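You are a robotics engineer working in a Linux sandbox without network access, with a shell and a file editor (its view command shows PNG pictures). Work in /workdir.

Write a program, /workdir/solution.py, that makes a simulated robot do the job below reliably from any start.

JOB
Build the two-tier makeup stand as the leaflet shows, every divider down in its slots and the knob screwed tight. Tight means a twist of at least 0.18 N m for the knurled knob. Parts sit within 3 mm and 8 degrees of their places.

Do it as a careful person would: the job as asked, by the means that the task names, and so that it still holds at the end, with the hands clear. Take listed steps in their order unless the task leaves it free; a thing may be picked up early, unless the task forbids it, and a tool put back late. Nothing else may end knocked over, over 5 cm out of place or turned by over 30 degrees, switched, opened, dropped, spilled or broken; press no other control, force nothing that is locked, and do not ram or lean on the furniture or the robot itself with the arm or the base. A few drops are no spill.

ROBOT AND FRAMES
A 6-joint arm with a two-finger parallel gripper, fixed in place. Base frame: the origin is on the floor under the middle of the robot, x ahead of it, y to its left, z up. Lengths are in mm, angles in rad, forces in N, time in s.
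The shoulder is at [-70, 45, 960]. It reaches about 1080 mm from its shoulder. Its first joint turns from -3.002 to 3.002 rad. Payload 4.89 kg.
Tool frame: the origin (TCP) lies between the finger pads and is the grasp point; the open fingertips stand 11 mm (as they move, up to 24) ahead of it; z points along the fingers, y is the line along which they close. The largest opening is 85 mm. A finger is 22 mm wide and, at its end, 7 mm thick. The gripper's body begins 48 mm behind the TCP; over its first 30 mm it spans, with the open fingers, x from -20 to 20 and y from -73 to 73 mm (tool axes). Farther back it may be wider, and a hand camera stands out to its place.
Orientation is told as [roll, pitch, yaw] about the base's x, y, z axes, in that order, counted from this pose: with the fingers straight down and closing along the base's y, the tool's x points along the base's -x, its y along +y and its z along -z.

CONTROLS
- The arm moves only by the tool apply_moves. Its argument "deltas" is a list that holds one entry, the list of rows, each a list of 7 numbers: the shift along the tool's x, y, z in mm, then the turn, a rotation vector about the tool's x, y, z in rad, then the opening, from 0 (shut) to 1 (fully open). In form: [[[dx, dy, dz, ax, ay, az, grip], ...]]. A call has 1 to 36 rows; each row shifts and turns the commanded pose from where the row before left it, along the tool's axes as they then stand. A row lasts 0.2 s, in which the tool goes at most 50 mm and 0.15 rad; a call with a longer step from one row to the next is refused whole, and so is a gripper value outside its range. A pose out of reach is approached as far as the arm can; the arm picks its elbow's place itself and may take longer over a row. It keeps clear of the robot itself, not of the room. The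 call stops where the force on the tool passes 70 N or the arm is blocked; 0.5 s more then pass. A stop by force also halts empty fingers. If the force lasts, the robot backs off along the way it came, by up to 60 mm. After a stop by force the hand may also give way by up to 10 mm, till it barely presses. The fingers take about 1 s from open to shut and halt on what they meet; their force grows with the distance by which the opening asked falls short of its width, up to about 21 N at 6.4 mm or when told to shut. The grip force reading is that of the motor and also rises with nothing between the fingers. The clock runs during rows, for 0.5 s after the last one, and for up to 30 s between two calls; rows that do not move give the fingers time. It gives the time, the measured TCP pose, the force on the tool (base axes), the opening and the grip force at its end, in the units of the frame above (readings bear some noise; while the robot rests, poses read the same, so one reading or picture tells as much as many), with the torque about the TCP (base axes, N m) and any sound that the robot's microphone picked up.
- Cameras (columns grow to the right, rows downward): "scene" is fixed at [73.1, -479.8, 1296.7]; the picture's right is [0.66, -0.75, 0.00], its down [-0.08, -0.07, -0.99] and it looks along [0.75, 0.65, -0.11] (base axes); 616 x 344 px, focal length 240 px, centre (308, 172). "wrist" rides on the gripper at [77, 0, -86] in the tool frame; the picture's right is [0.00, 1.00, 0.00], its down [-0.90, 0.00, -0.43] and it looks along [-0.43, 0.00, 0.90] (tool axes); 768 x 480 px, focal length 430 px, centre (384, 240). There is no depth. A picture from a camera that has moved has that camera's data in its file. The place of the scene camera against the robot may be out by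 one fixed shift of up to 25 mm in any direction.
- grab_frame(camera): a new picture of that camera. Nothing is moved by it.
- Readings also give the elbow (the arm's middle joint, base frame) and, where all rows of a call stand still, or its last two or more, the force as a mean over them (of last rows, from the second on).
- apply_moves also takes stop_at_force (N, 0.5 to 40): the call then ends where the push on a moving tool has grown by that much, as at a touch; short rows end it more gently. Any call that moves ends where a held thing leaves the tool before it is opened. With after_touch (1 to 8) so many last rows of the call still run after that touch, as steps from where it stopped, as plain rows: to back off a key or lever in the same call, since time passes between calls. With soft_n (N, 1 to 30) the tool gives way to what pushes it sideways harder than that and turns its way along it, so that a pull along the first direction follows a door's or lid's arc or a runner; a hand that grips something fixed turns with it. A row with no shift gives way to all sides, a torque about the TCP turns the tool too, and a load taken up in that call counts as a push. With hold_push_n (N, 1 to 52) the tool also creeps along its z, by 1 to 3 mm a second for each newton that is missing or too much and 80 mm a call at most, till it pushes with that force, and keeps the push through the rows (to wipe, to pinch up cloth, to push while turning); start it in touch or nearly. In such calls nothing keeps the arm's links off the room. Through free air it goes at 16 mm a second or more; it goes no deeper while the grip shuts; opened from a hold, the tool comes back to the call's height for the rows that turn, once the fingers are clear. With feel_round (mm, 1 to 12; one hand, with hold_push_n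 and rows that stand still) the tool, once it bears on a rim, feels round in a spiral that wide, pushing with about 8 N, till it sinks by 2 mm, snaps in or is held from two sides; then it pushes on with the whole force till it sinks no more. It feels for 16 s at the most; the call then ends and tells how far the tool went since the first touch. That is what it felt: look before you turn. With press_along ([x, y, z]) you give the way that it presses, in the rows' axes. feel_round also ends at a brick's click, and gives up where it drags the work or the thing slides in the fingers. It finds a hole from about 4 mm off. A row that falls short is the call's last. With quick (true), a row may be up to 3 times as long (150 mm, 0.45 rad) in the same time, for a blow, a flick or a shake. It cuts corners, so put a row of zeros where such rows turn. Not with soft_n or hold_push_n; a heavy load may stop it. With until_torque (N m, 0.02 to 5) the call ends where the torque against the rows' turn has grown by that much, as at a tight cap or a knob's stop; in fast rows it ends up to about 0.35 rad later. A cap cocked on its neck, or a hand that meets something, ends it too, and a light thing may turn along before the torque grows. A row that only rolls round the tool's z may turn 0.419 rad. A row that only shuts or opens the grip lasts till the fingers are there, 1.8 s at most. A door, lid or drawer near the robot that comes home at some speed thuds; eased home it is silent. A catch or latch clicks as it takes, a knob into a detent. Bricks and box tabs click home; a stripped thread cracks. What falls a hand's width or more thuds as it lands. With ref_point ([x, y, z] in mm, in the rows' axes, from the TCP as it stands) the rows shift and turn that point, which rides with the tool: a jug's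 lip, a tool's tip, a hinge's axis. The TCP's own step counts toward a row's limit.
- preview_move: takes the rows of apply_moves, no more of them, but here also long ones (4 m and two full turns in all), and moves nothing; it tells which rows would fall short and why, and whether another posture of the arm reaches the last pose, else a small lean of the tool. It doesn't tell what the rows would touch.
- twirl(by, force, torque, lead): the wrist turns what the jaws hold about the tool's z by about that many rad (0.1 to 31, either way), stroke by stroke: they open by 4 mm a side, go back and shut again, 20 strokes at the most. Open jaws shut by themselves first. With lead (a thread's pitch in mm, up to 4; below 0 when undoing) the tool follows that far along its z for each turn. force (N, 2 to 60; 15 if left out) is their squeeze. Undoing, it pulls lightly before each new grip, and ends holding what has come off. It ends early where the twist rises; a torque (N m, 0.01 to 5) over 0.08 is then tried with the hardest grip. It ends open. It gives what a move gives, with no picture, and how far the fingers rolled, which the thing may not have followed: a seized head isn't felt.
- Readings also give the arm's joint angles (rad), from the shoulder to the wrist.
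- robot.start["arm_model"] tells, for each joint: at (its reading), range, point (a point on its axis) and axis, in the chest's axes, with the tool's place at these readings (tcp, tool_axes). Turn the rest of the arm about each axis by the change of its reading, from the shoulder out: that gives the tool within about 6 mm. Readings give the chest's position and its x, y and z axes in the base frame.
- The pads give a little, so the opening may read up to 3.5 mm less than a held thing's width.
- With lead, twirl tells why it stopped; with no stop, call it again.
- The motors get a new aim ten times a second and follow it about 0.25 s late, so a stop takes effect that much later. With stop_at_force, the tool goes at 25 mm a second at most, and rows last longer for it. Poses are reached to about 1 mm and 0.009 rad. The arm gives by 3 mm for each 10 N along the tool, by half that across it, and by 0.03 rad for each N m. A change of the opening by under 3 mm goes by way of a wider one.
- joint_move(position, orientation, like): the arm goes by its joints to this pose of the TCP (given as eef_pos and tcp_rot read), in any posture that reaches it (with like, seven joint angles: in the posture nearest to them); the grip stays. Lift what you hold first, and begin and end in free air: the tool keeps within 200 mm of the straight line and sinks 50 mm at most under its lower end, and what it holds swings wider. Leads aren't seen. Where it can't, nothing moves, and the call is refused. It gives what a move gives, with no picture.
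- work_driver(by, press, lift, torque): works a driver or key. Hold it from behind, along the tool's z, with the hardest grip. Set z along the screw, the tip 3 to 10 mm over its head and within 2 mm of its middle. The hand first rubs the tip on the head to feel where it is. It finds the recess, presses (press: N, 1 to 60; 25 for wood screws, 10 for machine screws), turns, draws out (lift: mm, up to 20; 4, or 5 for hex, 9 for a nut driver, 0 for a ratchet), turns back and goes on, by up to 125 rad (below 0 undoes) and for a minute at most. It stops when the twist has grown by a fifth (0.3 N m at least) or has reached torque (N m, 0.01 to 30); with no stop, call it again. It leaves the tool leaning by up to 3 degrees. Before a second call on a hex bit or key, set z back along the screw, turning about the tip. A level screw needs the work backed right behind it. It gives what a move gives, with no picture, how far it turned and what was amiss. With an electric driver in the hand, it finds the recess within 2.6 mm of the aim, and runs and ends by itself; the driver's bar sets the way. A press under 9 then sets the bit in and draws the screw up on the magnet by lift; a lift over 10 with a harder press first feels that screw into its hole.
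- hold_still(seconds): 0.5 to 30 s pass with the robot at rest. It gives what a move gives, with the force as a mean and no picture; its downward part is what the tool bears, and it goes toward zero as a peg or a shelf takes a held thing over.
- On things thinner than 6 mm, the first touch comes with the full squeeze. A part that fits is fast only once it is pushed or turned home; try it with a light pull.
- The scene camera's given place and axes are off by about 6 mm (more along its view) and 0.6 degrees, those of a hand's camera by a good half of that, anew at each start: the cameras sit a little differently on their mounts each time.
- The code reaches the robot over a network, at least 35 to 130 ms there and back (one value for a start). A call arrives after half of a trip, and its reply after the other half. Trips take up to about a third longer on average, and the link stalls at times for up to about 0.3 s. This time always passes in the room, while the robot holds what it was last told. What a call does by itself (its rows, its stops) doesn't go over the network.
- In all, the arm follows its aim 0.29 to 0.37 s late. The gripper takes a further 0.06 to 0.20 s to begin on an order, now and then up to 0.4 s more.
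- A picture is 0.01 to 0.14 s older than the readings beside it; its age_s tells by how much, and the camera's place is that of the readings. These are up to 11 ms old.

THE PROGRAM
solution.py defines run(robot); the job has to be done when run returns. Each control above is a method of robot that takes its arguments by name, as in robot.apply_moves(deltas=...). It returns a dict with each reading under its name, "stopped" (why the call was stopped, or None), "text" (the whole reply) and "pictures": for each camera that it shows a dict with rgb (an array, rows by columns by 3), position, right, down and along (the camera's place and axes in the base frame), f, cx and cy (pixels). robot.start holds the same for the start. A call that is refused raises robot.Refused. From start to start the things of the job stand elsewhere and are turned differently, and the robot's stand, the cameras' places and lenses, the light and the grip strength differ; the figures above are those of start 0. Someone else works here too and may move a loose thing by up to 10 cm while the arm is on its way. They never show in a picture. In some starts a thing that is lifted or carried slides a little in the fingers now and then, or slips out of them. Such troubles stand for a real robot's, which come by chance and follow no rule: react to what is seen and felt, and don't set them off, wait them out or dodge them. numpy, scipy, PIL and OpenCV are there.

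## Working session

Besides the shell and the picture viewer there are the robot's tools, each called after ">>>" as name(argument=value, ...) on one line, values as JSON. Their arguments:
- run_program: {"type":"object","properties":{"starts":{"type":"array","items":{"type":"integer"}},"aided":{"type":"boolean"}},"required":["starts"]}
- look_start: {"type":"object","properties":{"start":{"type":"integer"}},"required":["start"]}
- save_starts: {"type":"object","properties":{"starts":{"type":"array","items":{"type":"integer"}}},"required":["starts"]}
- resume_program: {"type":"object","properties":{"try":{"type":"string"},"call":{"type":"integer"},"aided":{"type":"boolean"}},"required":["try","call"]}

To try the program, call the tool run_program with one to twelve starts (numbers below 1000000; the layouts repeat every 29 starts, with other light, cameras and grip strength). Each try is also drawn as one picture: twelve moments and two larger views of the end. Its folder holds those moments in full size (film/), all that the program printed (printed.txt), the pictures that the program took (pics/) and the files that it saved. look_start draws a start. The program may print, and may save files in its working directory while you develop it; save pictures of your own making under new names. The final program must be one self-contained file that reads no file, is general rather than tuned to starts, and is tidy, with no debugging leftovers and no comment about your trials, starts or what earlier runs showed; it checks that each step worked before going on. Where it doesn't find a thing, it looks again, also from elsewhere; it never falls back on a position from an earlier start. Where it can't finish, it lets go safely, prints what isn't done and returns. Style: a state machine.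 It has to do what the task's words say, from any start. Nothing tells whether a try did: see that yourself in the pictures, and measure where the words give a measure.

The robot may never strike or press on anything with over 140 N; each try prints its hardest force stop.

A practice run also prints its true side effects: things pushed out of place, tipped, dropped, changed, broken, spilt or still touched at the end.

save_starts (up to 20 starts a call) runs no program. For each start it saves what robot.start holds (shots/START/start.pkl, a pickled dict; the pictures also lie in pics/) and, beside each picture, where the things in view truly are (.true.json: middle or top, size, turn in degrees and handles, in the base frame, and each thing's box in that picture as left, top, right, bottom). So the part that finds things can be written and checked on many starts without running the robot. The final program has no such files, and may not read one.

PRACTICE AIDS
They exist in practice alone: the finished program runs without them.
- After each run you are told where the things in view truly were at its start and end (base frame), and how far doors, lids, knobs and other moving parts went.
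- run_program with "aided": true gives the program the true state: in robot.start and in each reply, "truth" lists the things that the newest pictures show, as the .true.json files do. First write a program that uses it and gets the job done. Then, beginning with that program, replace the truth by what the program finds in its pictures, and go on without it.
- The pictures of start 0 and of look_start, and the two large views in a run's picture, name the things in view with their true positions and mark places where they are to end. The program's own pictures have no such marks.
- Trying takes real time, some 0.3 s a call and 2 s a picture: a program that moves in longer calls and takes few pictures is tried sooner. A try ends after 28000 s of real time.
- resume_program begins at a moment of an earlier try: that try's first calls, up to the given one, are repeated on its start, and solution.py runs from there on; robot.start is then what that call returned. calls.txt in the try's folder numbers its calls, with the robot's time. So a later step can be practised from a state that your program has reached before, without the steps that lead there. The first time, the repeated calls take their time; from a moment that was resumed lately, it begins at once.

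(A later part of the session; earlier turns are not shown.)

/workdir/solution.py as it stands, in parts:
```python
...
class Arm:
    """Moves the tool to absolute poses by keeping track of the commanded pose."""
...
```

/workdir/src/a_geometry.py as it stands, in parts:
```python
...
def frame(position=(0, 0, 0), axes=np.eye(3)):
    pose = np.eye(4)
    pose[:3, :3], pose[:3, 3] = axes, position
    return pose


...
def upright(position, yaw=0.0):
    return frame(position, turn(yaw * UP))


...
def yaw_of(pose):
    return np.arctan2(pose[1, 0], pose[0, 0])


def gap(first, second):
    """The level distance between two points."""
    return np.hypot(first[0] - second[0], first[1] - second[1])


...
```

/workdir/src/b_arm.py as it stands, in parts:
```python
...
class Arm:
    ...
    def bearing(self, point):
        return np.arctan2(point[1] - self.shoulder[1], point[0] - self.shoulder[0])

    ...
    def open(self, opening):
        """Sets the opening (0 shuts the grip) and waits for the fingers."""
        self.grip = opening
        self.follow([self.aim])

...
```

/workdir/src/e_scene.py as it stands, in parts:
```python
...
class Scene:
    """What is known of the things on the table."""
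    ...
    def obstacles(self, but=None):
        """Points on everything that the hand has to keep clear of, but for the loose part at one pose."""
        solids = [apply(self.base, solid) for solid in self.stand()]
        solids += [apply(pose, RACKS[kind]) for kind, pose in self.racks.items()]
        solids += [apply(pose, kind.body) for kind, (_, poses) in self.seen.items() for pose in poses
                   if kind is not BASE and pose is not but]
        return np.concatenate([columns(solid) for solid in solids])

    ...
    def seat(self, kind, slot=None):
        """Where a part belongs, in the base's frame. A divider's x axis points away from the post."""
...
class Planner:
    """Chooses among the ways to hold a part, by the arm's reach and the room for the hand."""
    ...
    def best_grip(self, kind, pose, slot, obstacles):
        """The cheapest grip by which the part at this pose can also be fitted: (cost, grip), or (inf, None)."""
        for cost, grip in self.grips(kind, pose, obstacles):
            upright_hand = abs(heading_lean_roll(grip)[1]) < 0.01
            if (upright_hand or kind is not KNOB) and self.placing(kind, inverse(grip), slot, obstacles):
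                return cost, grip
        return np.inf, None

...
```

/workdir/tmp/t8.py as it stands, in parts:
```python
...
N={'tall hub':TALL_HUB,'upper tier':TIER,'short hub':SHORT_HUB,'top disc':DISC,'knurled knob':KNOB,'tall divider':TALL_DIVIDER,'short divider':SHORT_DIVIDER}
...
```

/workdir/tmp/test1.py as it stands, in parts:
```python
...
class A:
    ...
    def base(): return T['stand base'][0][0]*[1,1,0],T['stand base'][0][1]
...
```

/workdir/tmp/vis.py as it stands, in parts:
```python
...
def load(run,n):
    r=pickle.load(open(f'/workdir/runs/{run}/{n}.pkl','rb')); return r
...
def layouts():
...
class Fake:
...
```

View /workdir/start0/pics/000_wrist.png

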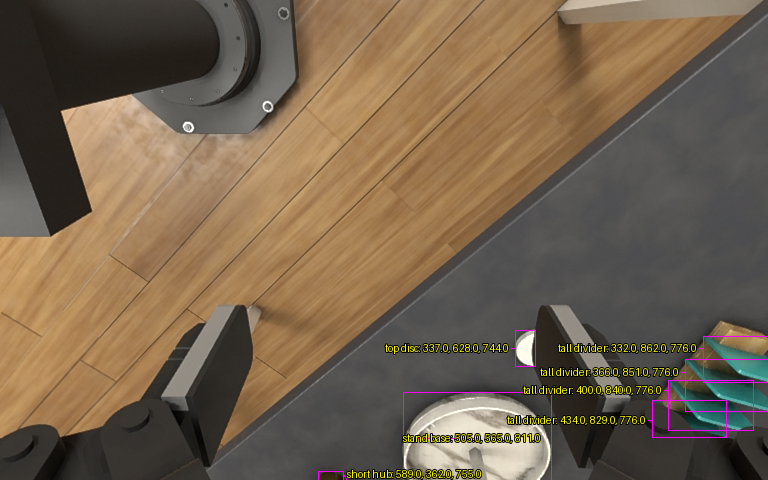

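```bash
cd /workdir && cat tmp/test1.py; cat src/t_collect.py; ls runs; ls runs/015_start* | head -50; cat tmp/mk.py
```

```text
import numpy as np, pickle, os
from scipy.spatial.transform import Rotation as Rot
np.set_printoptions(precision=2,suppress=True)
R0=np.diag([-1.,1,-1])
CAM=np.array([77.,0,-86]); CAL=np.array([-0.431,0,0.9024])
def Rof(rpy): return Rot.from_euler('xyz',rpy).as_matrix()@R0
def rpy(R): return Rot.from_matrix(R@R0.T).as_euler('xyz')
def tip(w): return -33+np.sqrt(57.5**2-(w/2-5.6)**2)
def d(a): return np.array([np.cos(a),np.sin(a),0])
def look(target,dist,az,el):
    tilt=np.pi/2-el-np.arcsin(0.431)
    R=Rof([0,-tilt,az])
    return np.array(target)-R@CAL*dist-R@CAM,R
STD=('clock','eef_pos','tcp_rot','ft_force','moment','opening','grasp_force','joint angles','elbow','chest position','chest axes','mean force')
class A:
    def __init__(s,robot):
        s.r=robot; s.last=robot.start; s.g=1.0; s.p,s.R=s.pose(); s.T={}; s.note(robot.start['truth']); s.log=open('log.txt','w')
    def pr(s,*a): print(*a,file=s.log,flush=True)
    def note(s,tr):
        T={}
        for t in tr: T.setdefault(t['name'],[]).append((np.array(t['centre']),np.radians(t['yaw']),t.get('tilt')))
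        s.T.update(T)
    def pose(s): return np.array(s.last['eef_pos'],float),Rof(s.last['tcp_rot'])
    def go(s,p,R=None,w=None,step=35,tag='',hold=0,**kw):
        if w is not None: s.g=w/85
        if R is None: R=s.R
        p=np.array(p,float); p0=s.p
        rv=Rot.from_matrix(s.R.T@R).as_rotvec()
        n=int(max(1,np.ceil(np.linalg.norm(p-s.p)/step),np.ceil(np.linalg.norm(rv)/0.14)))
        rows=[]
        for i in range(n):
            Ri=s.R@Rot.from_rotvec(rv*i/n).as_matrix()
            rows.append(list(Ri.T@(p-s.p)/n)+list(rv/n)+[s.g])
        rows+=[[0]*6+[s.g]]*hold
        while rows:
            s.last=s.r.apply_moves(deltas=[[[float(x) for x in r] for r in rows[:36]]],**kw); rows=rows[36:]
            if s.last['stopped']: break
        s.p,s.R=p,R
        m=s.last
        extra=[l for l in m['text'].split('\n') if l.split(':')[0] not in STD and not l.startswith('joints allow')]
        if tag or m['stopped']: s.pr('%.0f'%m['clock'],tag,p,'err',s.pose()[0]-p,'F',m.get('mean force',m['ft_force']),'M',m['moment'],'w',m['opening'],m['grasp_force'],m['stopped'],extra)
        if m['stopped'] and np.linalg.norm(p-p0)>0:
            u=(p-p0)/np.linalg.norm(p-p0); s.p=p0+u*((s.pose()[0]-p0)@u)
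    def z(s,z,**kw): s.go([s.p[0],s.p[1],z],**kw)
    def yaw(s): return rpy(s.R)[2]
    def over(s,xy,yaw,z,w=None):
        s.z(max(z,s.p[2]))
        y0=s.yaw();y0=(y0-0.7+np.pi)%(2*np.pi)-np.pi+0.7
        if abs(yaw-y0)>2.5: s.go(s.p,Rof([0,0,(yaw+y0)/2]))
        s.go([xy[0],xy[1],s.p[2]],Rof([0,0,yaw]),w=w)
    def grip(s,w,tag='grip'): s.go(s.p,w=w,tag=tag)
    def snap(s,name):
        r=s.r.grab_frame(camera='wrist'); r['state']=dict(s.last); s.note(r['truth'])
        pickle.dump(r,open(name+'.pkl','wb'))
    def tr(s,name): s.pr('      truth',name,[(c.tolist(),round(np.degrees(y)),t) for c,y,t in s.T[name]])
def near(a,ref,per): return (a-ref+per/2)%per-per/2+ref
def run(robot):
    a=A(robot); T=a.T
    def base(): return T['stand base'][0][0]*[1,1,0],T['stand base'][0][1]
    def views(tag,azs=(0.7,2.2),z=790,dist=230):
        for k,az in enumerate(azs):
            p,R=look(base()[0]+[0,0,z],dist,az,np.radians(64.5))
            a.over(p,az,p[2]);a.z(p[2],hold=1);a.snap(f'{tag}{k}')
    views('cal',(0.7,2.2,-0.8),790,260)
    B,by=base()
    p,R=look(B+[0,0,790],260,0.7,np.radians(90));a.over(p,0.7,p[2]);a.go(p,R,hold=1);a.snap('cal3')
    p,R=look(B+[0,0,790],290,0.7,np.radians(45));a.go(p,R,hold=1);a.snap('cal4')
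    a.pr(robot.preview_move(deltas=[[[0,0,0,0,0,0,1]]])['text'])
    def pick(name,where,ztip,w,wopen):
        z=ztip+tip(w)
        c,yaw=where(); a.over(c,yaw,930,w=wopen); a.z(z+60,hold=1);a.snap(name+'_hov')
        c,yaw=where(); a.go([c[0],c[1],z+40],Rof([0,0,yaw]))
        a.z(z+6,step=5,stop_at_force=5); a.z(z,step=1,hold=3,tag=name+' down',stop_at_force=5); a.snap(name+'_open')
        a.grip(0); a.snap(name+'_shut')
        a.z(a.p[2]+20,step=4,hold=5,tag='lifted',stop_at_force=15)
        return z
    def round_(n,off=np.pi/4): return lambda:(T[n][0][0],near(T[n][0][1]+off,0.7,np.pi/2))
    def onpost(name,n,z0,zseat,wrel,zmin=0):
        B,by=base(); ty=near(by+np.pi/4,0.7,np.pi/2)
        a.over(B,ty,z0+900); a.z(z0+900,hold=1); a.snap(name+'_far');a.tr(n); B,by=base(); a.go(B+[0,0,z0+885],step=1.5,hold=3,tag='over');a.snap(name+'_pre');a.tr(n)
        a.z(max(z0+zseat+6,zmin),step=2,hold=3,tag=name+' in',stop_at_force=6);a.snap(name+'_in')
        a.z(max(z0+zseat-3,zmin),step=1,hold=3,tag=name+' seat',stop_at_force=4);a.pr('seat',a.pose()[0][2]-z0);a.snap(name+'_seat')
        if wrel: a.grip(wrel); a.snap(name+'_rel');a.tr(n);a.tr('stand base')
    z0=pick('th',round_('tall hub'),802-15,38,60)-740
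    onpost('th','tall hub',z0,756,50,zmin=829)
    views('hub',z=800,dist=230)
    def divider(name,n,L,H,k,ztop_hub,zfloor,probe):
        B,by=base()
        ang=by+k*np.pi/2; ty=near(ang,0.7,np.pi); sgn=np.sign(np.cos(ty-ang))
        off=-12 if L>70 else -2
        def where():
            c,y,_=[t for t in T[n] if abs(t[0][2]-746-H/2)<3][0]; y=near(y,0.7,np.pi)
            return c+d(y)*off*sgn,y
        allv=list(T[n]) if k==0 else None
        if k==0: T[n+'0']=[t for t in allv]
        c,y,_=T[n+'0'][k]; y=near(y,0.7,np.pi)
        z0=pick(name,lambda:(c+d(y)*off*sgn,y),746+H-20,4,22)-746
        tgt=B+d(ang)*(11.5+L/2+off)
        a.over(tgt,ty,z0+900); a.z(z0+ztop_hub+12); a.z(z0+ztop_hub+2,step=1,hold=3,tag='over');a.snap(name+'_pre');a.tr(n)
        side=d(ty+np.pi/2)
        for i,o in enumerate(probe+[0,.5,-.5,1,-1,0,.5,-.5,1,-1,0,0]):
            a.go(tgt+side*o+[0,0,z0+ztop_hub+1.5],step=1)
            l0=(a.pose()[0]-tgt)@side
            a.z(z0+ztop_hub-3,step=1,stop_at_force=2.5,hold=2)
            p=a.pose()[0]; a.pr('   try',o,'lat %.2f -> %.2f rad %.2f z %.2f'%(l0,(p-tgt)@side,(p-tgt)@d(ang),p[2]-z0-ztop_hub),a.last.get('mean force',a.last['ft_force']),a.last['moment'])
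            if i>=len(probe) and not a.last['stopped'] and a.last['ft_force'][2]<2.5: break
            a.z(z0+ztop_hub+1.5,step=2)
        else:
            a.snap(name+'_fail'); raise SystemExit('no slot')
        a.snap(name+'_in')
        a.z(z0+zfloor+18,step=4,hold=3,stop_at_force=6,tag='mid')
        a.z(z0+zfloor-3,step=1.5,hold=3,stop_at_force=6,tag='seat'); a.pr('floor',a.pose()[0][2]-z0)
        a.snap(name+'_seat');a.grip(18);a.z(a.p[2]+30,step=5);a.z(940,hold=1);a.snap(name+'_up');a.tr(n);a.tr('stand base')
    try:
        for k in range(4): divider('td%d'%k,'tall divider',82,60,k,818,756,[-1.5,-1,-.5,0,.5,1,1.5] if k==0 else [])
        a.grip(85);views('tds',z=800,dist=230)
        z0=pick('ut',round_('upper tier'),747,22,44)-740
        onpost('ut','upper tier',z0,818,36)
        a.z(940);a.grip(85);views('tier',(0.7,),z=830,dist=210)
        z0=pick('sh',round_('short hub'),770-20,38,60)-740
        onpost('sh','short hub',z0,835,52)
        a.z(940);a.grip(85);views('shub',z=850,dist=190)
        for k in range(4): divider('sd%d'%k,'short divider',60,40,k,865,823,[])
        a.grip(85);views('sds',z=850,dist=190)
        z0=pick('di',round_('top disc'),742,50,70)-740
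        onpost('di','top disc',z0,865,62)
        a.z(940);a.grip(85);views('disc',(0.7,),z=860,dist=180)
        z0=pick('kn',round_('knurled knob'),748,30,50)-740
        onpost('kn','knurled knob',z0,874,0)
        for i in range(4):
            a.last=robot.twirl(by=20,force=15,torque=0.25,lead=1.25);a.pr(a.last['text'],{k:v for k,v in a.last.items() if k not in STD and k not in('text','truth','pictures')});a.snap('tw%d'%i);a.tr('knurled knob');a.tr('stand base')
            if a.last['stopped']:break
        a.p,a.R=a.pose();a.g=a.last['opening']/85
        a.z(940);a.grip(85);views('end',z=860,dist=200)
    except SystemExit as e: print(e)
import pickle
def run(robot):
    arm=Arm(robot); T={}
    def note(tr):
        D={}
        for t in tr: D.setdefault(t['name'],[]).append(t)
        for k,v in D.items():
            if len(v)>=len(T.get(k,[])): T[k]=v
    note(robot.start['truth'])
    def snap(name,pose,h=940):
        pose=arm.within_reach(pose)
        ok=arm.travel(pose,h)
        r=robot.grab_frame(camera='wrist'); r['state']=dict(arm.reading); note(r['truth']); pickle.dump(r,open(name+'.pkl','wb'))
        print(name,ok,np.round(arm.pose[:3,3]-pose[:3,3],1),round(arm.posture(pose)[0]),round(arm.posture(arm.pose)[1],2),arm.reading['joint angles'][6],arm.reading['joint angles'][3],file=open('log.txt','a'))
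    b=arm.bearing(T['stand base'][0]['centre'])+np.random.default_rng(int(robot.start['eef_pos'][0])+999).uniform(-.15,.15)
    az=b+np.radians([-30,-10,10,30])
    if abs(arm.bearing(arm.pose[:3,3])-az[0])>abs(arm.bearing(arm.pose[:3,3])-az[-1]): az=az[::-1]
    for i,a in enumerate(az):
        snap('sur%d'%i,arm.looking_at(arm.shoulder*[1,1,0]+560*direction(a)+1190*UP,0,a,-0.14))
    for i,(h,l,d) in enumerate(((0,0,250),(1.7,0,250),(-1.7,0,250),(0,0.4,290),(0,-0.4,250))):
        c=np.array(T['stand base'][0]['centre'])*[1,1,0]+790*UP
        snap('cal%d'%i,arm.looking_at(c,d,arm.bearing(c)+h,l))
    for n in sorted(('tall hub','short hub','upper tier','top disc','knurled knob','tall divider','short divider'),key=lambda n:arm.bearing(T[n][0]['centre']) if n in T else 0):
        if n not in T: continue
        c=np.mean([t['centre'] for t in T[n]],0)
        snap(n.replace(' ','_'),arm.looking_at(c,260,arm.bearing(c)))
002_start1
004_start1
005_start2
006_start2
007_start2
008_start10
008_start17
008_start2
009_start10
009_start17
010_start10
011_start10
011_start13
011_start26
012_start13
013_start13
014_start11
014_start16
014_start18
014_start19
014_start21
014_start23
014_start26
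014_start28
014_start3
014_start55
014_start7
014_start8
015_start60
015_start63
015_start67
015_start70
015_start72
015_start78
015_start79
015_start80
015_start81
015_start82
015_start83
015_start85
runs/015_start60:
cal0.pkl
cal1.pkl
cal2.pkl
cal3.pkl
cal4.pkl
calls.txt
film
film.png
knurled_knob.pkl
log.txt
pics
printed.txt
short_divider.pkl
short_hub.pkl
solution.py
sur0.pkl
sur1.pkl
sur2.pkl
sur3.pkl
tall_divider.pkl
tall_hub.pkl
top_disc.pkl
upper_tier.pkl

runs/015_start63:
cal0.pkl
cal1.pkl
cal2.pkl
cal3.pkl
cal4.pkl
calls.txt
film
film.png
knurled_knob.pkl
log.txt
pics
printed.txt
short_divider.pkl
short_hub.pkl
solution.py
sur0.pkl
sur1.pkl
sur2.pkl
sur3.pkl
tall_divider.pkl
tall_hub.pkl
top_disc.pkl
upper_tier.pkl

import pickle,numpy as np,cv2,sys
from PIL import Image
# usage: mk.py run out cols crop(x0,y0,x1,y1) scale names...
run,out,cols,crop,sc=sys.argv[1:6]; cols=int(cols); sc=float(sc); x0,y0,x1,y1=map(int,crop.split(','))
ims=[]
for n in sys.argv[6:]:
    if n[0].isdigit(): a=np.array(Image.open(f'{run}/pics/{int(n):03d}_wrist.png').convert('RGB'))
    else: a=pickle.load(open(f'{run}/{n}.pkl','rb'))['pictures']['wrist']['rgb']
    a=cv2.resize(a[y0:y1,x0:x1],None,fx=sc,fy=sc,interpolation=cv2.INTER_CUBIC if sc>1 else cv2.INTER_AREA).copy();cv2.putText(a,n,(5,20),0,0.7,(255,0,0),2);ims.append(a)
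while len(ims)%cols: ims.append(ims[0]*0)
Image.fromarray(np.vstack([np.hstack(ims[i:i+cols]) for i in range(0,len(ims),cols)])).save(out)
```

```bash
cd /workdir/tmp && time python3 t8.py; cat t9.py; python3 - <<'E'
import json,glob
f=glob.glob('/workdir/shots/0/pics/*wrist*.true.json')[0]
print(json.dumps(json.load(open(f)))[:1500])
E
```

```text
 0 -0.0/14   0.1/s0   0.1/s1   0.1/s2  -0.1/s3  -0.0/0   -0.0/0      ?        ?        ?        ?     -0.0/0   -0.0/0   1s
 1 -0.0/14  -0.0/s0  -0.0/s1  -0.0/s2  -0.0/s3  -0.0/0   -0.0/0   -0.0/s0  -0.0/s1  -0.0/s2  -0.0/s3  -0.0/0    NONE    1s
 2 -0.0/14  -0.0/s0  -0.0/s1  -0.1/s2  -0.2/s3  -0.0/0   -0.0/0   -0.0/s0  -0.0/s1  -0.0/s2  -0.0/s3  -0.0/0   -0.0/0   2s
 3 -0.0/14     ?        ?        ?        ?     -0.0/0   -0.0/0   -0.0/s0  -0.0/s1  -0.0/s2  -0.0/s3  -0.0/0    NONE    1s
 4 -0.0/14  -0.0/s0  -0.0/s1  -0.0/s2  -0.0/s3  -0.0/0   -0.0/0   -0.0/s0  -0.0/s1  -0.0/s2  -0.0/s3  -0.0/0   -0.0/0   1s
 5  0.2/12  -0.0/s0  -0.0/s1  -0.0/s2  -0.0/s3  -0.0/0   -0.0/0   -0.0/s0  -0.0/s1  -0.0/s2  -0.0/s3  -0.0/0   -0.0/0   1s
 6 -0.0/14   0.1/s0   0.1/s1   0.1/s2   0.1/s3  -0.0/0   -0.0/0      ?        ?        ?        ?     -0.0/0      ?     1s
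 7 -0.0/14  -0.0/s0  -0.0/s1  -0.0/s2  -0.0/s3  -0.0/0   -0.0/0   -0.0/s0  -0.0/s1  -0.0/s2  -0.0/s3  -0.3/0   -0.0/0   1s
 8 -0.0/14  -0.0/s0  -0.0/s1  -0.1/s2  -0.2/s3  -0.0/0   -0.0/0   -0.0/s0  -0.0/s1  -0.0/s2  -0.0/s3  -0.0/0   -0.0/0   2s
 9 -0.0/14  -0.0/s1  -0.0/s2  -0.1/s0  -0.0/s3  -0.0/0   -0.0/0   -0.0/s1  -0.0/s2  -0.0/s3  -0.1/s0  -0.0/0    NONE    1s
10 -0.0/14  -0.0/s0  -0.0/s1  -0.0/s2  -0.0/s3  -0.0/0   -0.0/0   -0.0/s0  -0.0/s1  -0.0/s2  -0.0/s3  -0.0/0   -0.0/0   2s
11 -0.0/14  -0.0/s0  -0.0/s1  -0.0/s2  -0.0/s3  -0.0/0   -0.0/0      ?        ?        ?        ?     -0.0/0      ?     1s
12 -0.0/14  -0.0/s0  -0.0/s1  -0.0/s2  -0.0/s3  -0.0/0   -0.0/0      ?        ?        ?        ?     -0.0/0   -0.0/0   1s
13 -0.0/14  -0.0/s0  -0.0/s1  -0.0/s2  -0.0/s3  -0.0/0   -0.0/0   -0.0/s0  -0.0/s1  -0.0/s2  -0.0/s3  -0.0/0   -0.0/0   1s
14 -0.0/14  -0.0/s0  -0.1/s1  -0.3/s2  -0.7/s3  -0.0/0   -0.0/0   -0.0/s0  -0.0/s1  -0.1/s2  -0.2/s3  -0.0/0   -0.0/0   2s
15 -0.0/14  -0.0/s0  -0.0/s1  -0.0/s2  -0.0/s3  -0.0/0   -0.0/0    0.1/s0   0.1/s1   0.1/s2   0.1/s3  -0.0/0    NONE    1s
16 -0.0/14  -0.0/s0  -0.0/s1  -0.0/s2  -0.0/s3  -0.0/0   -0.0/0   -0.0/s0  -0.0/s1  -0.0/s2  -0.0/s3  -0.0/0   -0.0/0   2s
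17 -0.0/14  -0.0/s0  -0.0/s1  -0.0/s2  -0.0/s3  -0.0/0   -0.0/0   -0.0/s0  -0.0/s1  -0.0/s2  -0.0/s3  -0.0/0   -0.0/0   2s
18 -0.0/14  -0.0/s0  -0.0/s1  -0.0/s2  -0.0/s3  -0.0/0   -0.0/0   -0.0/s0  -0.0/s1  -0.0/s2  -0.0/s3  -0.0/0   -0.0/0   1s
19 -0.0/14  -0.0/s0  -0.0/s1  -0.0/s2  -0.0/s3  -0.0/0   -0.0/0   -0.0/s0  -0.0/s1  -0.0/s2  -0.0/s3  -0.0/0   -0.0/0   2s
20 -0.4/0   -0.0/s0  -0.0/s1  -0.1/s2   0.2/s3  -0.0/0   -0.0/0   -0.0/s0  -0.0/s1  -0.0/s2   0.1/s3  -0.5/0   -0.0/0   2s
21 -0.0/14   0.1/s0   0.1/s1   0.1/s2   0.1/s3  -0.0/0   -0.0/0      ?        ?        ?        ?     -0.0/0      ?     1s
22 -0.0/14  -0.0/s0  -0.0/s1  -0.0/s2  -0.0/s3  -0.0/0   -0.0/0   -0.0/s0  -0.0/s1  -0.0/s2  -0.0/s3  -0.0/0    NONE    2s
23 -0.0/14  -0.1/s0  -0.3/s1  -0.4/s3   NONE    -0.0/0   -0.0/0   -0.0/s0  -0.0/s1  -0.0/s2  -0.0/s3  -0.0/0   -0.0/0   2s
24 -0.0/14  -0.0/s0  -0.0/s1  -0.0/s2  -0.0/s3  -0.0/0   -0.0/0   -0.0/s0  -0.0/s1  -0.0/s2  -0.0/s3  -0.3/0   -0.0/0   2s
25 -0.0/14     ?        ?        ?        ?     -0.0/0   -0.0/0   -0.0/s0  -0.0/s1  -0.0/s2  -0.0/s3  -0.0/0   -0.0/0   2s
26 -0.0/14  -0.0/s0  -0.0/s1  -0.0/s2  -0.0/s3  -0.0/0   -0.0/0   -0.0/s0  -0.0/s1  -0.0/s2  -0.0/s3  -0.0/0   -0.0/0   2s
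27 -0.0/14  -0.0/s0  -0.0/s1  -0.0/s2  -0.0/s3  -0.0/0   -0.0/0   -0.0/s0  -0.0/s1  -0.0/s2  -0.0/s3  -0.2/0   -0.0/0   2s
28 -0.0/14  -0.0/s0  -0.0/s1  -0.0/s2  -0.0/s3  -0.0/0   -0.0/0   -0.0/s0  -0.0/s1  -0.0/s2  -0.0/s3  -0.0/0   -0.0/0   2s
exec(open('t8.py').read().split("for n,(s,T)")[0])
for n in (23,14,20):
    s,T=layouts()[n]; arm=Arm(Fake(s)); sc=Scene(); pl=Planner(arm,sc)
    P=lambda t,z:upright([*t['centre'][:2],z],np.radians(t['yaw']))
    sc.base=P(T['stand base'][0],TABLE); k=TALL_DIVIDER; sc.fitted=[(TALL_HUB,sc.seat(TALL_HUB))]
    pose=max([P(t,RACK_FLOOR) for t in T['tall divider']],key=lambda p:gap(p[:3,3],arm.shoulder)); ob=sc.obstacles()
    print(n,pose[:3,3],np.degrees(yaw_of(pose)-arm.bearing(pose[:3,3])))
    for lean in (-.9,-.8,-.7,-.6,-.5,-.2,.2,.5,.6,.7,.8):
        for a in k.turns():
            g=grip_pose(k,a,lean); t=pose@g; sp,tw=arm.posture(t); sp2=arm.posture(shifted(t,70*UP))[0]
            if sp>-5: print('  ',lean,round(a,1),'spare %.0f %.0f tw %.2f room %.1f'%(sp,sp2,tw,clearance(t,(4,22),ob)),[pl.placing(k,inverse(g),sl,ob) for sl in range(4)])
{"time_s": 0.0, "things": [{"name": "stand base", "centre": [505.0, 565.0, 811.0], "size": [196.0, 196.0, 142.0], "yaw": -43.0, "tilt": 0, "foot_top_z": [740.0, 882.0], "box": [403, 392, 551, 480]}, {"name": "tall hub", "centre": [667.0, 600.0, 771.0], "size": [38.0, 38.0, 62.0], "yaw": -124.0, "tilt": 0, "foot_top_z": [740.0, 802.0]}, {"name": "short hub", "centre": [589.0, 362.0, 755.0], "size": [38.0, 38.0, 30.0], "yaw": 60.0, "tilt": 0, "foot_top_z": [740.0, 770.0], "box": [318, 471, 343, 480]}, {"name": "upper tier", "centre": [705.0, 288.0, 749.0], "size": [152.0, 152.0, 18.0], "yaw": 123.0, "tilt": 0, "foot_top_z": [740.0, 758.0]}, {"name": "tall divider", "centre": [332.0, 862.0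, 776.0], "size": [82.0, 4.0, 60.0], "yaw": 72.0, "tilt": 0, "foot_top_z": [746.0, 806.0], "box": [703, 336, 768, 382]}, {"name": "tall divider", "centre": [366.0, 851.0, 776.0], "size": [82.0, 4.0, 60.0], "yaw": 72.0, "tilt": 0, "foot_top_z": [746.0, 806.0], "box": [685, 359, 768, 411]}, {"name": "tall divider", "centre": [400.0, 840.0, 776.0], "size": [82.0, 4.0, 60.0], "yaw": 72.0, "tilt": 0, "foot_top_z": [746.0, 806.0], "box": [668, 380, 753, 430]}, {"name": "tall divider", "centre": [434.0, 829.0, 776.0], "size": [82.0, 4.0, 60.0], "yaw": 72.0, "tilt": 0, "foot_top_z": [746.0, 806.0], "box": [652, 400, 726, 437]}, {"name": "top disc", "centre": [337.0, 628.0, 744.0], "size": [50.0, 50.0, 9.0], "yaw": -67.0, "tilt": 0, "foot_top_z": [740.0, 749.0], "box": [515, 330, 535, 366]}, {"name": "k
real	0m45.582s
user	0m38.341s
sys	0m7.232s
```

```bash
cd /workdir/tmp && python3 t9.py; cat > t10.py <<'E'
exec(open('t8.py').read().split("for n,(s,T)")[0])
s,T=layouts()[23]; arm=Arm(Fake(s)); sc=Scene(); pl=Planner(arm,sc)
P=lambda t,z:upright([*t['centre'][:2],z],np.radians(t['yaw']))
sc.base=P(T['stand base'][0],TABLE); k=TALL_DIVIDER; sc.fitted=[(TALL_HUB,sc.seat(TALL_HUB))]
for name,kk in N.items():
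    if name in T and len(T[name])==LEAFLET.count(kk) and kk is not TALL_HUB:
        ps=[P(t,RACK_FLOOR if kk in DIVIDERS else TABLE) for t in T[name]]; sc.seen[kk]=(1,ps)
        if len(ps)==4: sc.racks[kk]=frame((ps[0][:3,3]+ps[3][:3,3])/2,ps[0][:3,:3])
for p in sc.seen[k][1]:
    ob=sc.obstacles(but=p)
    print(p[:3,3],gap(p[:3,3],arm.shoulder),[round(pl.best_grip(k,p,sl,ob)[0],2) for sl in range(4)])
print(sc.base[:3,3],gap(sc.base[:3,3],arm.shoulder),np.degrees(yaw_of(sc.base)-arm.bearing(sc.base[:3,3])))
E
python3 t10.py
```

```text
23 [334. 956. 746.] -52.0174190888032
   -0.9 3.1 spare 22 25 tw -2.44 room 20.0 [None, (np.float64(3.141592653589793), 0), None, (np.float64(3.141592653589793), 0)]
   -0.8 3.1 spare 20 20 tw -2.40 room 20.0 [None, (np.float64(3.141592653589793), 0), None, (np.float64(3.141592653589793), 0)]
   -0.7 3.1 spare 15 13 tw -2.37 room 20.0 [None, (np.float64(3.141592653589793), 0), None, (np.float64(3.141592653589793), 0)]
   -0.6 3.1 spare 7 3 tw -2.35 room 20.0 [None, (np.float64(3.141592653589793), 0), None, (np.float64(3.141592653589793), 0)]
   -0.5 3.1 spare -3 -8 tw -2.34 room 20.0 [None, (np.float64(3.141592653589793), 0), None, (np.float64(3.141592653589793), 0)]
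   0.5 0.0 spare -3 -8 tw 0.80 room 20.0 [(np.float64(3.141592653589793), 0), (np.float64(3.141592653589793), 0), None, (np.float64(3.141592653589793), 0)]
   0.6 0.0 spare 7 3 tw 0.79 room 20.0 [(np.float64(3.141592653589793), 0), (np.float64(3.141592653589793), 0), None, (np.float64(3.141592653589793), 0)]
   0.7 0.0 spare 15 13 tw 0.77 room 20.0 [(np.float64(3.141592653589793), 0), (np.float64(3.141592653589793), 0), None, (np.float64(3.141592653589793), 0)]
   0.8 0.0 spare 20 20 tw 0.75 room 20.0 [(np.float64(3.141592653589793), 0), (np.float64(3.141592653589793), 0), None, (np.float64(3.141592653589793), 0)]
14 [337. 928. 746.] -62.38178119132859
   -0.9 3.1 spare 23 24 tw -2.20 room 20.0 [(np.float64(3.141592653589793), 0), None, None, (np.float64(3.141592653589793), 0)]
   -0.8 3.1 spare 21 20 tw -2.17 room 20.0 [(np.float64(3.141592653589793), 0), None, None, (np.float64(3.141592653589793), 0)]
   -0.7 3.1 spare 18 15 tw -2.15 room 20.0 [(np.float64(3.141592653589793), 0), None, None, (np.float64(3.141592653589793), 0)]
   -0.6 3.1 spare 12 7 tw -2.14 room 20.0 [(np.float64(3.141592653589793), 0), None, None, (np.float64(3.141592653589793), 0)]
   -0.5 3.1 spare 5 -1 tw -2.14 room 20.0 [(np.float64(3.141592653589793), 0), None, None, (np.float64(3.141592653589793), 0)]
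   0.5 0.0 spare 5 -1 tw 1.01 room 20.0 [(np.float64(3.141592653589793), 0), None, None, (np.float64(3.141592653589793), 0)]
   0.6 0.0 spare 12 7 tw 1.00 room 20.0 [(np.float64(3.141592653589793), 0), None, None, (np.float64(3.141592653589793), 0)]
   0.7 0.0 spare 18 15 tw 0.99 room 20.0 [(np.float64(3.141592653589793), 0), None, None, (np.float64(3.141592653589793), 0)]
   0.8 0.0 spare 21 20 tw 0.97 room 20.0 [(np.float64(3.141592653589793), 0), None, None, (np.float64(3.141592653589793), 0)]
20 [538. 783. 746.] 24.39758806575854
   -0.9 3.1 spare 164 168 tw 2.64 room 20.0 [None, None, None, None]
   -0.8 3.1 spare 157 158 tw 2.60 room 20.0 [None, None, None, None]
   -0.7 3.1 spare 146 144 tw 2.58 room 20.0 [None, None, None, None]
   -0.6 3.1 spare 131 127 tw 2.56 room 20.0 [None, None, None, None]
   -0.5 3.1 spare 114 108 tw 2.55 room 20.0 [(np.float64(3.141592653589793), 0), None, None, None]
   -0.2 3.1 spare 52 42 tw 2.55 room 20.0 [(np.float64(0.0), 0), (np.float64(0.0), 0), (np.float64(3.141592653589793), 0), None]
   0.2 0.0 spare 52 42 tw -0.60 room 20.0 [(np.float64(3.141592653589793), 0), (np.float64(3.141592653589793), 0), (np.float64(3.141592653589793), 0), (np.float64(0.0), 4)]
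   0.5 0.0 spare 114 108 tw -0.60 room 20.0 [(np.float64(3.141592653589793), 0), (np.float64(3.141592653589793), 0), None, None]
   0.6 0.0 spare 131 127 tw -0.58 room 20.0 [None, (np.float64(3.141592653589793), 0), None, None]
   0.7 0.0 spare 146 144 tw -0.57 room 20.0 [None, (np.float64(3.141592653589793), 0), None, None]
   0.8 0.0 spare 157 158 tw -0.54 room 20.0 [None, (np.float64(3.141592653589793), 0), None, None]
[334. 956. 746.] 994.7516775557606 [inf, inf, inf, inf]
[348. 923. 746.] 967.1449219222525 [np.float64(0.53), np.float64(0.35), inf, np.float64(0.35)]
[362. 890. 746.] 940.0945165248013 [np.float64(0.27), np.float64(0.27), np.float64(0.41), np.float64(0.27)]
[376. 856. 746.] 912.7116192971359 [np.float64(0.12), np.float64(0.12), np.float64(0.12), np.float64(0.12)]
[513. 607. 740.] 757.5828007551386 -181.285899781354
```

```bash
cd /workdir && cut -c1-260 runs/011_start13/log.txt | grep -v truth | head -48; ls runs/015_start60/pics | wc -l; wc -l runs/015_start60/calls.txt; head -c 600 runs/015_start60/calls.txt
```

```text
every row is in reach
34 th down [370.   388.   809.92] err [ 0.2  -0.1  -0.92] F [0.15, -0.07, -0.17] M [0.02, 0.02, -0.03] w 60.3 0.1 None []
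36 grip [370.   388.   809.92] err [ 0.2   0.   -0.82] F [0.22, 0.17, 0.03] M [-0.01, 0.0, 0.01] w 37.1 34.3 None []
38 lifted [370.   388.   829.92] err [ 0.2   0.1  -1.22] F [-0.04, 0.0, -1.13] M [-0.03, 0.0, -0.01] w 37.1 34.0 None []
47 over [504.   551.   954.92] err [ 0.6  -0.2  -0.42] F [0.1, 0.24, -1.03] M [0.04, -0.03, 0.0] w 37.1 33.9 None []
61 th in [504.   551.   831.92] err [0.1  0.6  2.28] F [-0.5, 0.9, 1.3] M [0.0, -0.09, 0.01] w 37.1 34.2 stopped in row 27: the force on the tool changed by as much as was asked; the commanded pose now lies on the row's line, as far along as the tool got ["sto
62 th seat [504. 551. 829.] err [0.1 0.7 5.2] F [0.4, 0.9, -1.4] M [-0.04, 0.02, 0.02] w 37.1 33.8 stopped in row 4: the force on the tool changed by as much as was asked; the commanded pose now lies on the row's line, as far along as the tool got ["stopped in
seat 764.2831867860838
64 grip [504.  551.  834.2] err [0.  0.7 0. ] F [-0.04, 0.17, 0.0] M [0.0, -0.04, 0.03] w 50.3 0.1 None []
83 td0 down [206.09 635.65 810.39] err [ 0.51  0.65 -0.29] F [0.02, -0.03, -0.04] M [0.0, 0.01, 0.0] w 21.9 0.2 None []
84 grip [206.09 635.65 810.39] err [ 0.51  0.65 -0.29] F [0.08, 0.0, 0.01] M [-0.03, 0.02, -0.02] w 4.1 30.4 None []
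87 lifted [206.09 635.65 830.39] err [ 0.71  0.55 -1.49] F [-0.11, -0.17, -0.3] M [-0.01, 0.03, 0.0] w 4.1 30.7 None []
95 over [481.35 584.58 884.39] err [ 1.15  0.22 -0.49] F [0.01, 0.05, -0.18] M [0.02, -0.01, 0.0] w 4.1 31.0 None []
   try -1.5 lat -1.91 -> -1.50 rad 0.71 z -3.19 [-1.77, 0.77, 0.76] [0.02, 0.11, -0.02]
102  [482.18 585.14 879.39] err [-0.28  0.66  0.91] F [0.1, 0.9, 0.4] M [-0.01, 0.0, -0.05] w 4.1 31.0 stopped in row 6: the force on the tool changed by as much as was asked; the commanded pose now lies on the row's line, as far along as the tool got ["stoppe
   try -1 lat -1.16 -> -1.14 rad 0.71 z -2.09 [0.1, 0.9, 0.4] [-0.01, 0.0, -0.05]
   try -0.5 lat -1.36 -> -1.22 rad 0.65 z -2.09 [-0.22, 0.26, 0.25] [0.02, 0.04, 0.0]
   try 0 lat -0.03 -> -0.05 rad 0.35 z -1.39 [0.25, 0.21, -0.16] [0.0, 0.03, 0.0]
   try 0.5 lat -0.16 -> 0.64 rad 0.58 z -1.89 [-0.34, 1.0, 1.15] [0.01, -0.02, 0.0]
   try 1 lat 0.58 -> 0.75 rad 0.41 z -1.59 [-0.2, 0.22, 0.31] [-0.02, -0.01, 0.0]
122  [480.11 583.74 879.39] err [0.09 0.66 1.61] F [-0.55, 1.37, 2.85] M [0.04, 0.0, -0.02] w 4.1 30.8 stopped in row 7: the force on the tool changed by as much as was asked; the commanded pose now lies on the row's line, as far along as the tool got ["stoppe
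   try 1.5 lat 1.61 -> 1.05 rad 0.50 z -1.39 [-0.55, 1.37, 2.85] [0.04, 0.0, -0.02]
127  [481.35 584.58 879.39] err [0.05 0.72 1.61] F [-1.52, 1.24, 1.2] M [0.04, 0.02, 0.02] w 4.1 30.8 stopped in row 7: the force on the tool changed by as much as was asked; the commanded pose now lies on the row's line, as far along as the tool got ["stopped
   try 0 lat -0.61 -> -0.44 rad 0.57 z -1.39 [-1.52, 1.24, 1.2] [0.04, 0.02, 0.02]
   try 0.5 lat -0.11 -> -0.36 rad 0.63 z -3.59 [-0.78, 0.85, -0.15] [0.06, 0.07, 0.01]
134 mid [480.94 584.3  838.39] err [-0.14  1.2   0.51] F [-0.06, -0.17, -0.36] M [0.02, 0.02, -0.01] w 4.1 30.8 None []
137 seat [480.94 584.3  817.39] err [0.06 0.9  6.01] F [-0.9, 0.8, 2.0] M [0.09, 0.06, -0.01] w 4.1 31.1 stopped in row 13: the force on the tool changed by as much as was asked; the commanded pose now lies on the row's line, as far along as the tool got ["sto
floor 759.0128063066331
139 grip [480.94 584.3  823.4 ] err [ 0.06  0.8  -0.1 ] F [0.01, -0.16, 0.28] M [0.0, 0.0, 0.0] w 17.8 0.0 None []
152 td1 down [247.91 646.35 810.39] err [0.49 0.85 0.41] F [0.21, -0.02, 0.22] M [0.0, 0.0, 0.01] w 21.9 0.0 None []
153 grip [247.91 646.35 810.39] err [0.49 0.85 0.41] F [0.05, 0.17, -0.01] M [0.02, 0.0, 0.0] w 3.9 31.4 None []
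156 lifted [247.91 646.35 830.39] err [0.09 1.95 0.11] F [-0.08, 0.0, -0.45] M [0.0, -0.04, 0.0] w 3.9 30.6 None []
164 over [470.42 528.35 884.39] err [-0.42  0.75  0.41] F [0.06, 0.15, 0.01] M [-0.05, 0.02, 0.02] w 3.9 30.1 None []
166  [470.42 528.35 879.39] err [ 0.18 -0.05  2.71] F [0.7, -0.7, -0.7] M [-0.01, 0.01, -0.01] w 3.9 31.0 stopped in row 4: the force on the tool changed by as much as was asked; the commanded pose now lies on the row's line, as far along as the tool got ["sto
   try 0 lat 0.69 -> -0.14 rad -0.12 z -0.29 [0.7, -0.7, -0.7] [-0.01, 0.01, -0.01]
169  [470.14 528.77 879.39] err [0.36 0.13 2.91] F [-0.3, -0.3, 0.0] M [-0.02, 0.01, -0.02] w 3.9 31.0 stopped in row 4: the force on the tool changed by as much as was asked; the commanded pose now lies on the row's line, as far along as the tool got ["stoppe
   try 0.5 lat 0.55 -> 0.41 rad -0.37 z -0.09 [-0.3, -0.3, 0.0] [-0.02, 0.01, -0.02]
173  [470.7  527.94 879.39] err [0.2  0.36 3.21] F [-0.4, 0.0, 0.0] M [-0.01, 0.05, -0.01] w 3.9 30.4 stopped in row 5: the force on the tool changed by as much as was asked; the commanded pose now lies on the row's line, as far along as the tool got ["stopped
   try -0.5 lat -0.53 -> -0.31 rad -0.37 z 0.21 [-0.4, 0.0, 0.0] [-0.01, 0.05, -0.01]
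176  [469.86 529.18 879.39] err [0.94 0.12 3.91] F [-0.2, 0.3, 0.7] M [0.02, 0.0, 0.03] w 3.9 30.9 stopped in row 3: the force on the tool changed by as much as was asked; the commanded pose now lies on the row's line, as far along as the tool got ["stopped in
   try 1 lat 0.66 -> 0.58 rad -0.84 z 0.91 [-0.2, 0.3, 0.7] [0.02, 0.0, 0.03]
180  [470.98 527.52 879.39] err [-0.38 -0.42  2.11] F [-0.2, 0.4, -0.2] M [0.0, -0.01, 0.04] w 3.9 31.2 stopped in row 5: the force on the tool changed by as much as was asked; the commanded pose now lies on the row's line, as far along as the tool got ["stopp
   try -1 lat -1.08 -> -1.14 rad 0.55 z -0.89 [-0.2, 0.4, -0.2] [0.0, -0.01, 0.04]
184  [470.42 528.35 879.39] err [-0.62  0.05  2.01] F [-1.0, -0.2, 0.4] M [-0.01, 0.02, 0.0] w 3.9 30.7 stopped in row 6: the force on the tool changed by as much as was asked; the commanded pose now lies on the row's line, as far along as the tool got ["stopp
   try 0 lat 0.60 -> 0.39 rad 0.49 z -0.99 [-1.0, -0.2, 0.4] [-0.01, 0.02, 0.0]
   try 0.5 lat 1.39 -> 1.05 rad 0.40 z -3.49 [-0.08, -0.52, 0.27] [-0.05, -0.02, 0.04]
191 mid [470.14 528.77 838.39] err [-0.34  0.53  0.01] F [-2.08, -2.9, 0.96] M [-0.14, 0.1, -0.06] w 3.9 31.5 None []
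194 seat [470.14 528.77 817.39] err [-0.44  0.13  8.41] F [0.1, -0.4, 1.1] M [-0.03, 0.06, 0.01] w 3.9 30.5 stopped in row 12: the force on the tool changed by as much as was asked; the commanded pose now lies on the row's line, as far along as the tool got ["
36
32 runs/015_start60/calls.txt
1 3.9 s apply_moves
2 4.0 s grab_frame
3 6.2 s apply_moves
4 6.3 s grab_frame
5 8.6 s apply_moves
6 8.6 s grab_frame
7 10.9 s apply_moves
8 11.0 s grab_frame
9 13.9 s apply_moves
10 13.9 s grab_frame
11 18.0 s apply_moves
12 18.1 s grab_frame
13 25.0 s apply_moves
14 25.0 s grab_frame
15 29.1 s apply_moves
16 29.1 s grab_frame
17 31.8 s apply_moves
18 31.9 s grab_frame
19 35.8 s apply_moves
20 35.8 s grab_frame
21 38.7 s apply_moves
22 39.0 s grab_frame
23 42.2 s apply_moves
24 42.3 s grab_frame
25 45.8 s apply_moves
26 45.8 s grab_frame
27 48.9 s apply_moves
28 49.0 s grab_frame
29 51.5 s app
```

```bash
cd /workdir && cut -c1-330 runs/011_start13/log.txt | grep -n -A60 "di down" | cut -c1-300 | head -90; cat runs/013_start13/log.txt | cut -c1-300 | head -40
```

```text
163:530 di down [385.   719.   763.13] err [1.5  2.4  0.77] F [-0.1, -0.16, 0.3] M [0.05, -0.01, 0.02] w 70.5 0.0 None []
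164-532 grip [385.   719.   763.13] err [1.5  2.4  0.97] F [0.09, 0.13, 0.14] M [0.0, -0.01, 0.0] w 48.5 33.9 None []
165-535 lifted [385.   719.   783.13] err [0.9  1.8  0.37] F [-0.09, 0.27, -0.14] M [0.03, -0.01, 0.0] w 48.5 34.2 None []
166-      truth top disc [([506.0, 551.0, 903.0], 34, 0)]
167-543 over [504.   551.   908.13] err [0.2  1.1  0.27] F [-0.22, 0.02, -0.3] M [-0.02, 0.01, -0.03] w 48.5 34.6 None []
168-      truth top disc [([504.0, 550.0, 889.0], 34, 0)]
169-546 di in [504.   551.   894.13] err [0.2  1.9  0.77] F [2.54, 4.76, 1.48] M [0.06, -0.04, 0.03] w 48.5 34.1 None []
170-548 di seat [504.   551.   885.13] err [0.5  1.8  3.27] F [0.7, 2.4, 0.0] M [0.06, -0.02, 0.02] w 48.5 34.6 stopped in row 9: the force on the tool changed by as much as was asked; the commanded pose now lies on the row's line, as far along as the tool got ["stopped in row 9: the force on the to
171-seat 865.2715416809235
172-550 grip [504.  551.  888.4] err [-0.2  1.  -0.1] F [1.07, 1.48, -0.05] M [0.0, 0.0, -0.01] w 62.3 0.1 None []
173-      truth top disc [([504.0, 551.0, 868.0], 33, 0)]
174-      truth stand base [([504.0, 551.0, 811.0], 124, 0)]
175-552 grip [504. 551. 940.] err [ 0.7  0.3 -0.1] F [0.12, -0.12, -0.13] M [0.03, 0.02, 0.0] w 85.6 0.0 None []
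176-568 kn down [165.   726.   771.73] err [0.2  3.6  0.87] F [-0.18, 0.1, -0.24] M [0.01, 0.0, -0.03] w 50.5 0.0 None []
177-570 grip [165.   726.   771.73] err [0.2  3.6  0.97] F [0.0, 0.01, -0.19] M [0.0, 0.01, 0.0] w 28.7 34.8 None []
178-572 lifted [165.   726.   791.73] err [1.   3.1  0.57] F [-0.06, -0.25, -0.39] M [0.02, 0.0, 0.01] w 28.7 34.8 None []
179-      truth knurled knob [([503.0, 548.0, 911.0], 34, 0)]
180-581 over [504.   551.   916.73] err [-0.5   0.1   0.17] F [0.13, 0.01, -0.83] M [-0.01, -0.01, 0.02] w 28.7 34.3 None []
181-      truth knurled knob [([503.0, 548.0, 897.0], 34, 0)]
182-582 kn in [504.   551.   911.73] err [-0.5  -0.1   2.97] F [0.1, 0.0, 0.1] M [0.01, -0.03, 0.03] w 28.7 34.6 stopped in row 4: the force on the tool changed by as much as was asked; the commanded pose now lies on the row's line, as far along as the tool got ["stopped in row 4: the force on the t
183-584 kn seat [504.   551.   902.73] err [-0.5  -0.1  11.97] F [-0.5, -0.1, 0.2] M [-0.01, 0.04, -0.02] w 28.7 34.7 stopped in row 4: the force on the tool changed by as much as was asked; the commanded pose now lies on the row's line, as far along as the tool got ["stopped in row 4: the force on 
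184-seat 882.9735511423463
185-clock: 605.5
186-eef_pos: [503.3, 551.2, 911.3]
187-tcp_rot: [0.009, 0.001, 1.194]
188-ft_force: [-0.5, -0.1, 0.9]
189-mean force: [0.05, -0.08, -0.02]
190-moment: [0.0, 0.0, -0.01]
191-opening: 0.0
192-grasp_force: 22.0
193-joint angles: [0.7, 0.592, 0.0, 1.396, 1.981, 1.564, -0.494]
194-elbow: [237.7, 156.6, 1311.3]
195-chest position: [-0.2, 0.0, 960.0]
196-chest axes: [[1.0, 0.0, 0.0], [0.0, 1.0, 0.0], [0.0, 0.0, 1.0]]
197-fingers rolled: 3.316
198-strokes: 2
199-stopped: the grip shut on nothing {'stopped': 'the grip shut on nothing', 'fingers rolled': 3.316, 'strokes': 2}
200-      truth knurled knob [([511.0, 593.0, 834.0], 130, 180)]
201-      truth stand base [([504.0, 551.0, 811.0], 124, 0)]
202-608 grip [503.3 551.2 940. ] err [-0.2 -0.7  0.8] F [-0.16, 0.0, -0.01] M [0.01, 0.0, -0.01] w 85.1 0.0 None []
760 grip [504.2 551.5 904. ] err [ 0.5 -0.2  0.5] F [-0.13, 1.41, 0.17] M [0.15, -0.03, 0.05] w 28.8 34.7 None []
0 [0.004, 0.011, 0.273] [-0.01, 0.06, 0.22] [-0.18, 0.32, 0.4] 28.9 [-30, 124, 33, 34] []
1 [0.003, 0.01, 0.253] [-0.14, 0.09, 0.2] [0.1, -0.13, 0.12] 28.9 [-30, 124, 33, 34] []
2 [0.003, 0.01, 0.235] [-0.13, 0.03, 0.37] [0.0, -0.57, 0.08] 29.3 [-31, 124, 33, 34] []
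3 [0.003, 0.011, 0.218] [0.05, -0.09, 0.37] [0.24, -0.07, 0.27] 29.3 [-31, 124, 33, 34] []
4 [0.004, 0.011, 0.201] [-0.18, -0.04, 0.46] [0.24, -0.58, 0.07] 29.3 [-31, 124, 33, 34] []
5 [0.004, 0.011, 0.176] [0.13, 0.06, 0.39] [0.21, -0.34, 0.52] 29.3 [-32, 124, 33, 34] []
6 [0.003, 0.01, 0.161] [0.15, -0.02, 0.41] [0.16, -0.32, 0.42] 29.3 [-32, 124, 33, 34] []
7 [0.003, 0.011, 0.138] [-0.09, 0.01, 0.47] [0.07, -0.15, 0.19] 29.6 [-32, 124, 33, 34] []
8 [0.003, 0.011, 0.119] [0.15, -0.01, 0.39] [-0.11, -0.02, 0.47] 29.6 [-33, 124, 33, 34] []
9 [0.004, 0.009, 0.096] [-0.15, 0.04, 0.36] [0.08, -0.01, 0.13] 29.6 [-33, 124, 33, 34] []
10 [0.002, 0.011, 0.075] [0.14, -0.03, 0.36] [-0.15, 0.13, 0.15] 29.6 [-33, 124, 33, 34] []
11 [0.001, 0.011, 0.058] [0.22, -0.06, 0.25] [0.14, -0.3, 0.36] 29.6 [-33, 124, 33, 34] []
12 [0.002, 0.009, 0.033] [-0.1, 0.08, 0.2] [0.14, 0.22, 0.09] 29.6 [-33, 124, 33, 34] []
13 [0.001, 0.009, 0.016] [-0.2, 0.03, 0.3] [-0.15, -0.18, 0.61] 30.0 [-33, 124, 33, 34] []
14 [0.002, 0.009, -0.007] [-0.17, -0.01, 0.28] [0.16, -0.13, 0.12] 30.0 [-34, 124, 33, 34] []
15 [0.002, 0.009, -0.028] [-0.12, 0.01, 0.32] [0.12, -0.08, 0.44] 30.0 [-34, 124, 33, 34] []
16 [0.001, 0.009, -0.049] [0.07, -0.11, 0.28] [1.86, -1.33, 0.3] 30.0 [-34, 124, 33, 34] []
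17 [0.002, 0.009, -0.07] [-0.08, 0.12, 0.13] [0.07, -0.53, 0.39] 30.0 [-34, 124, 33, 34] []
18 [0.002, 0.009, -0.089] [0.07, 0.08, 0.18] [0.05, -0.32, 0.1] 30.0 [-34, 124, 33, 34] []
19 [0.002, 0.009, -0.111] [-0.11, 0.07, 0.18] [0.16, -0.14, 0.09] 30.0 [-34, 124, 33, 34] []
20 [0.001, 0.009, -0.135] [0.05, -0.01, 0.23] [0.39, -0.19, 0.23] 30.0 [-34, 124, 33, 34] []
21 [0.002, 0.009, -0.148] [0.05, -0.01, 0.2] [0.03, 0.06, 0.11] 30.0 [-34, 124, 33, 34] []
22 [0.002, 0.009, -0.171] [0.07, -0.04, 0.13] [-0.26, -0.02, 0.11] 29.7 [-34, 124, 33, 34] []
23 [0.002, 0.009, -0.196] [-0.09, -0.03, 0.17] [0.18, 0.13, 0.27] 29.7 [-34, 124, 33, 34] []
24 [0.0, 0.009, -0.209] [-0.08, 0.04, 0.14] [0.27, 0.07, 0.13] 29.7 [-34, 124, 33, 34] []
25 [0.0, 0.011, -0.236] [0.11, -0.04, 0.1] [-0.15, -0.14, 0.27] 29.7 [-34, 124, 33, 34] []
794 grip [503.9 551.4 904.1] err [0. 0. 0.] F [-0.08, 0.04, -0.27] M [0.03, -0.01, -0.04] w 45.7 0.1 None []
0.3 1306.0]
chest position: [-0.2, 0.0, 960.0]
chest axes: [[1.0, 0.0, 0.0], [0.0, 1.0, 0.0], [0.0, 0.0, 1.0]]
fingers rolled: 0.017
strokes: 2
stopped: the twist at the wrist rose to the torque asked for [-34, 124, 33, 34]
0.4 , 1310.4]
chest position: [-0.2, 0.0, 960.0]
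chest axes: [[1.0, 0.0, 0.0], [0.0, 1.0, 0.0], [0.0, 0.0, 1.0]]
fingers rolled: 0.0
strokes: 2
stopped: the twist at the wrist rose to the torque asked for [-34, 124, 33, 34]
```

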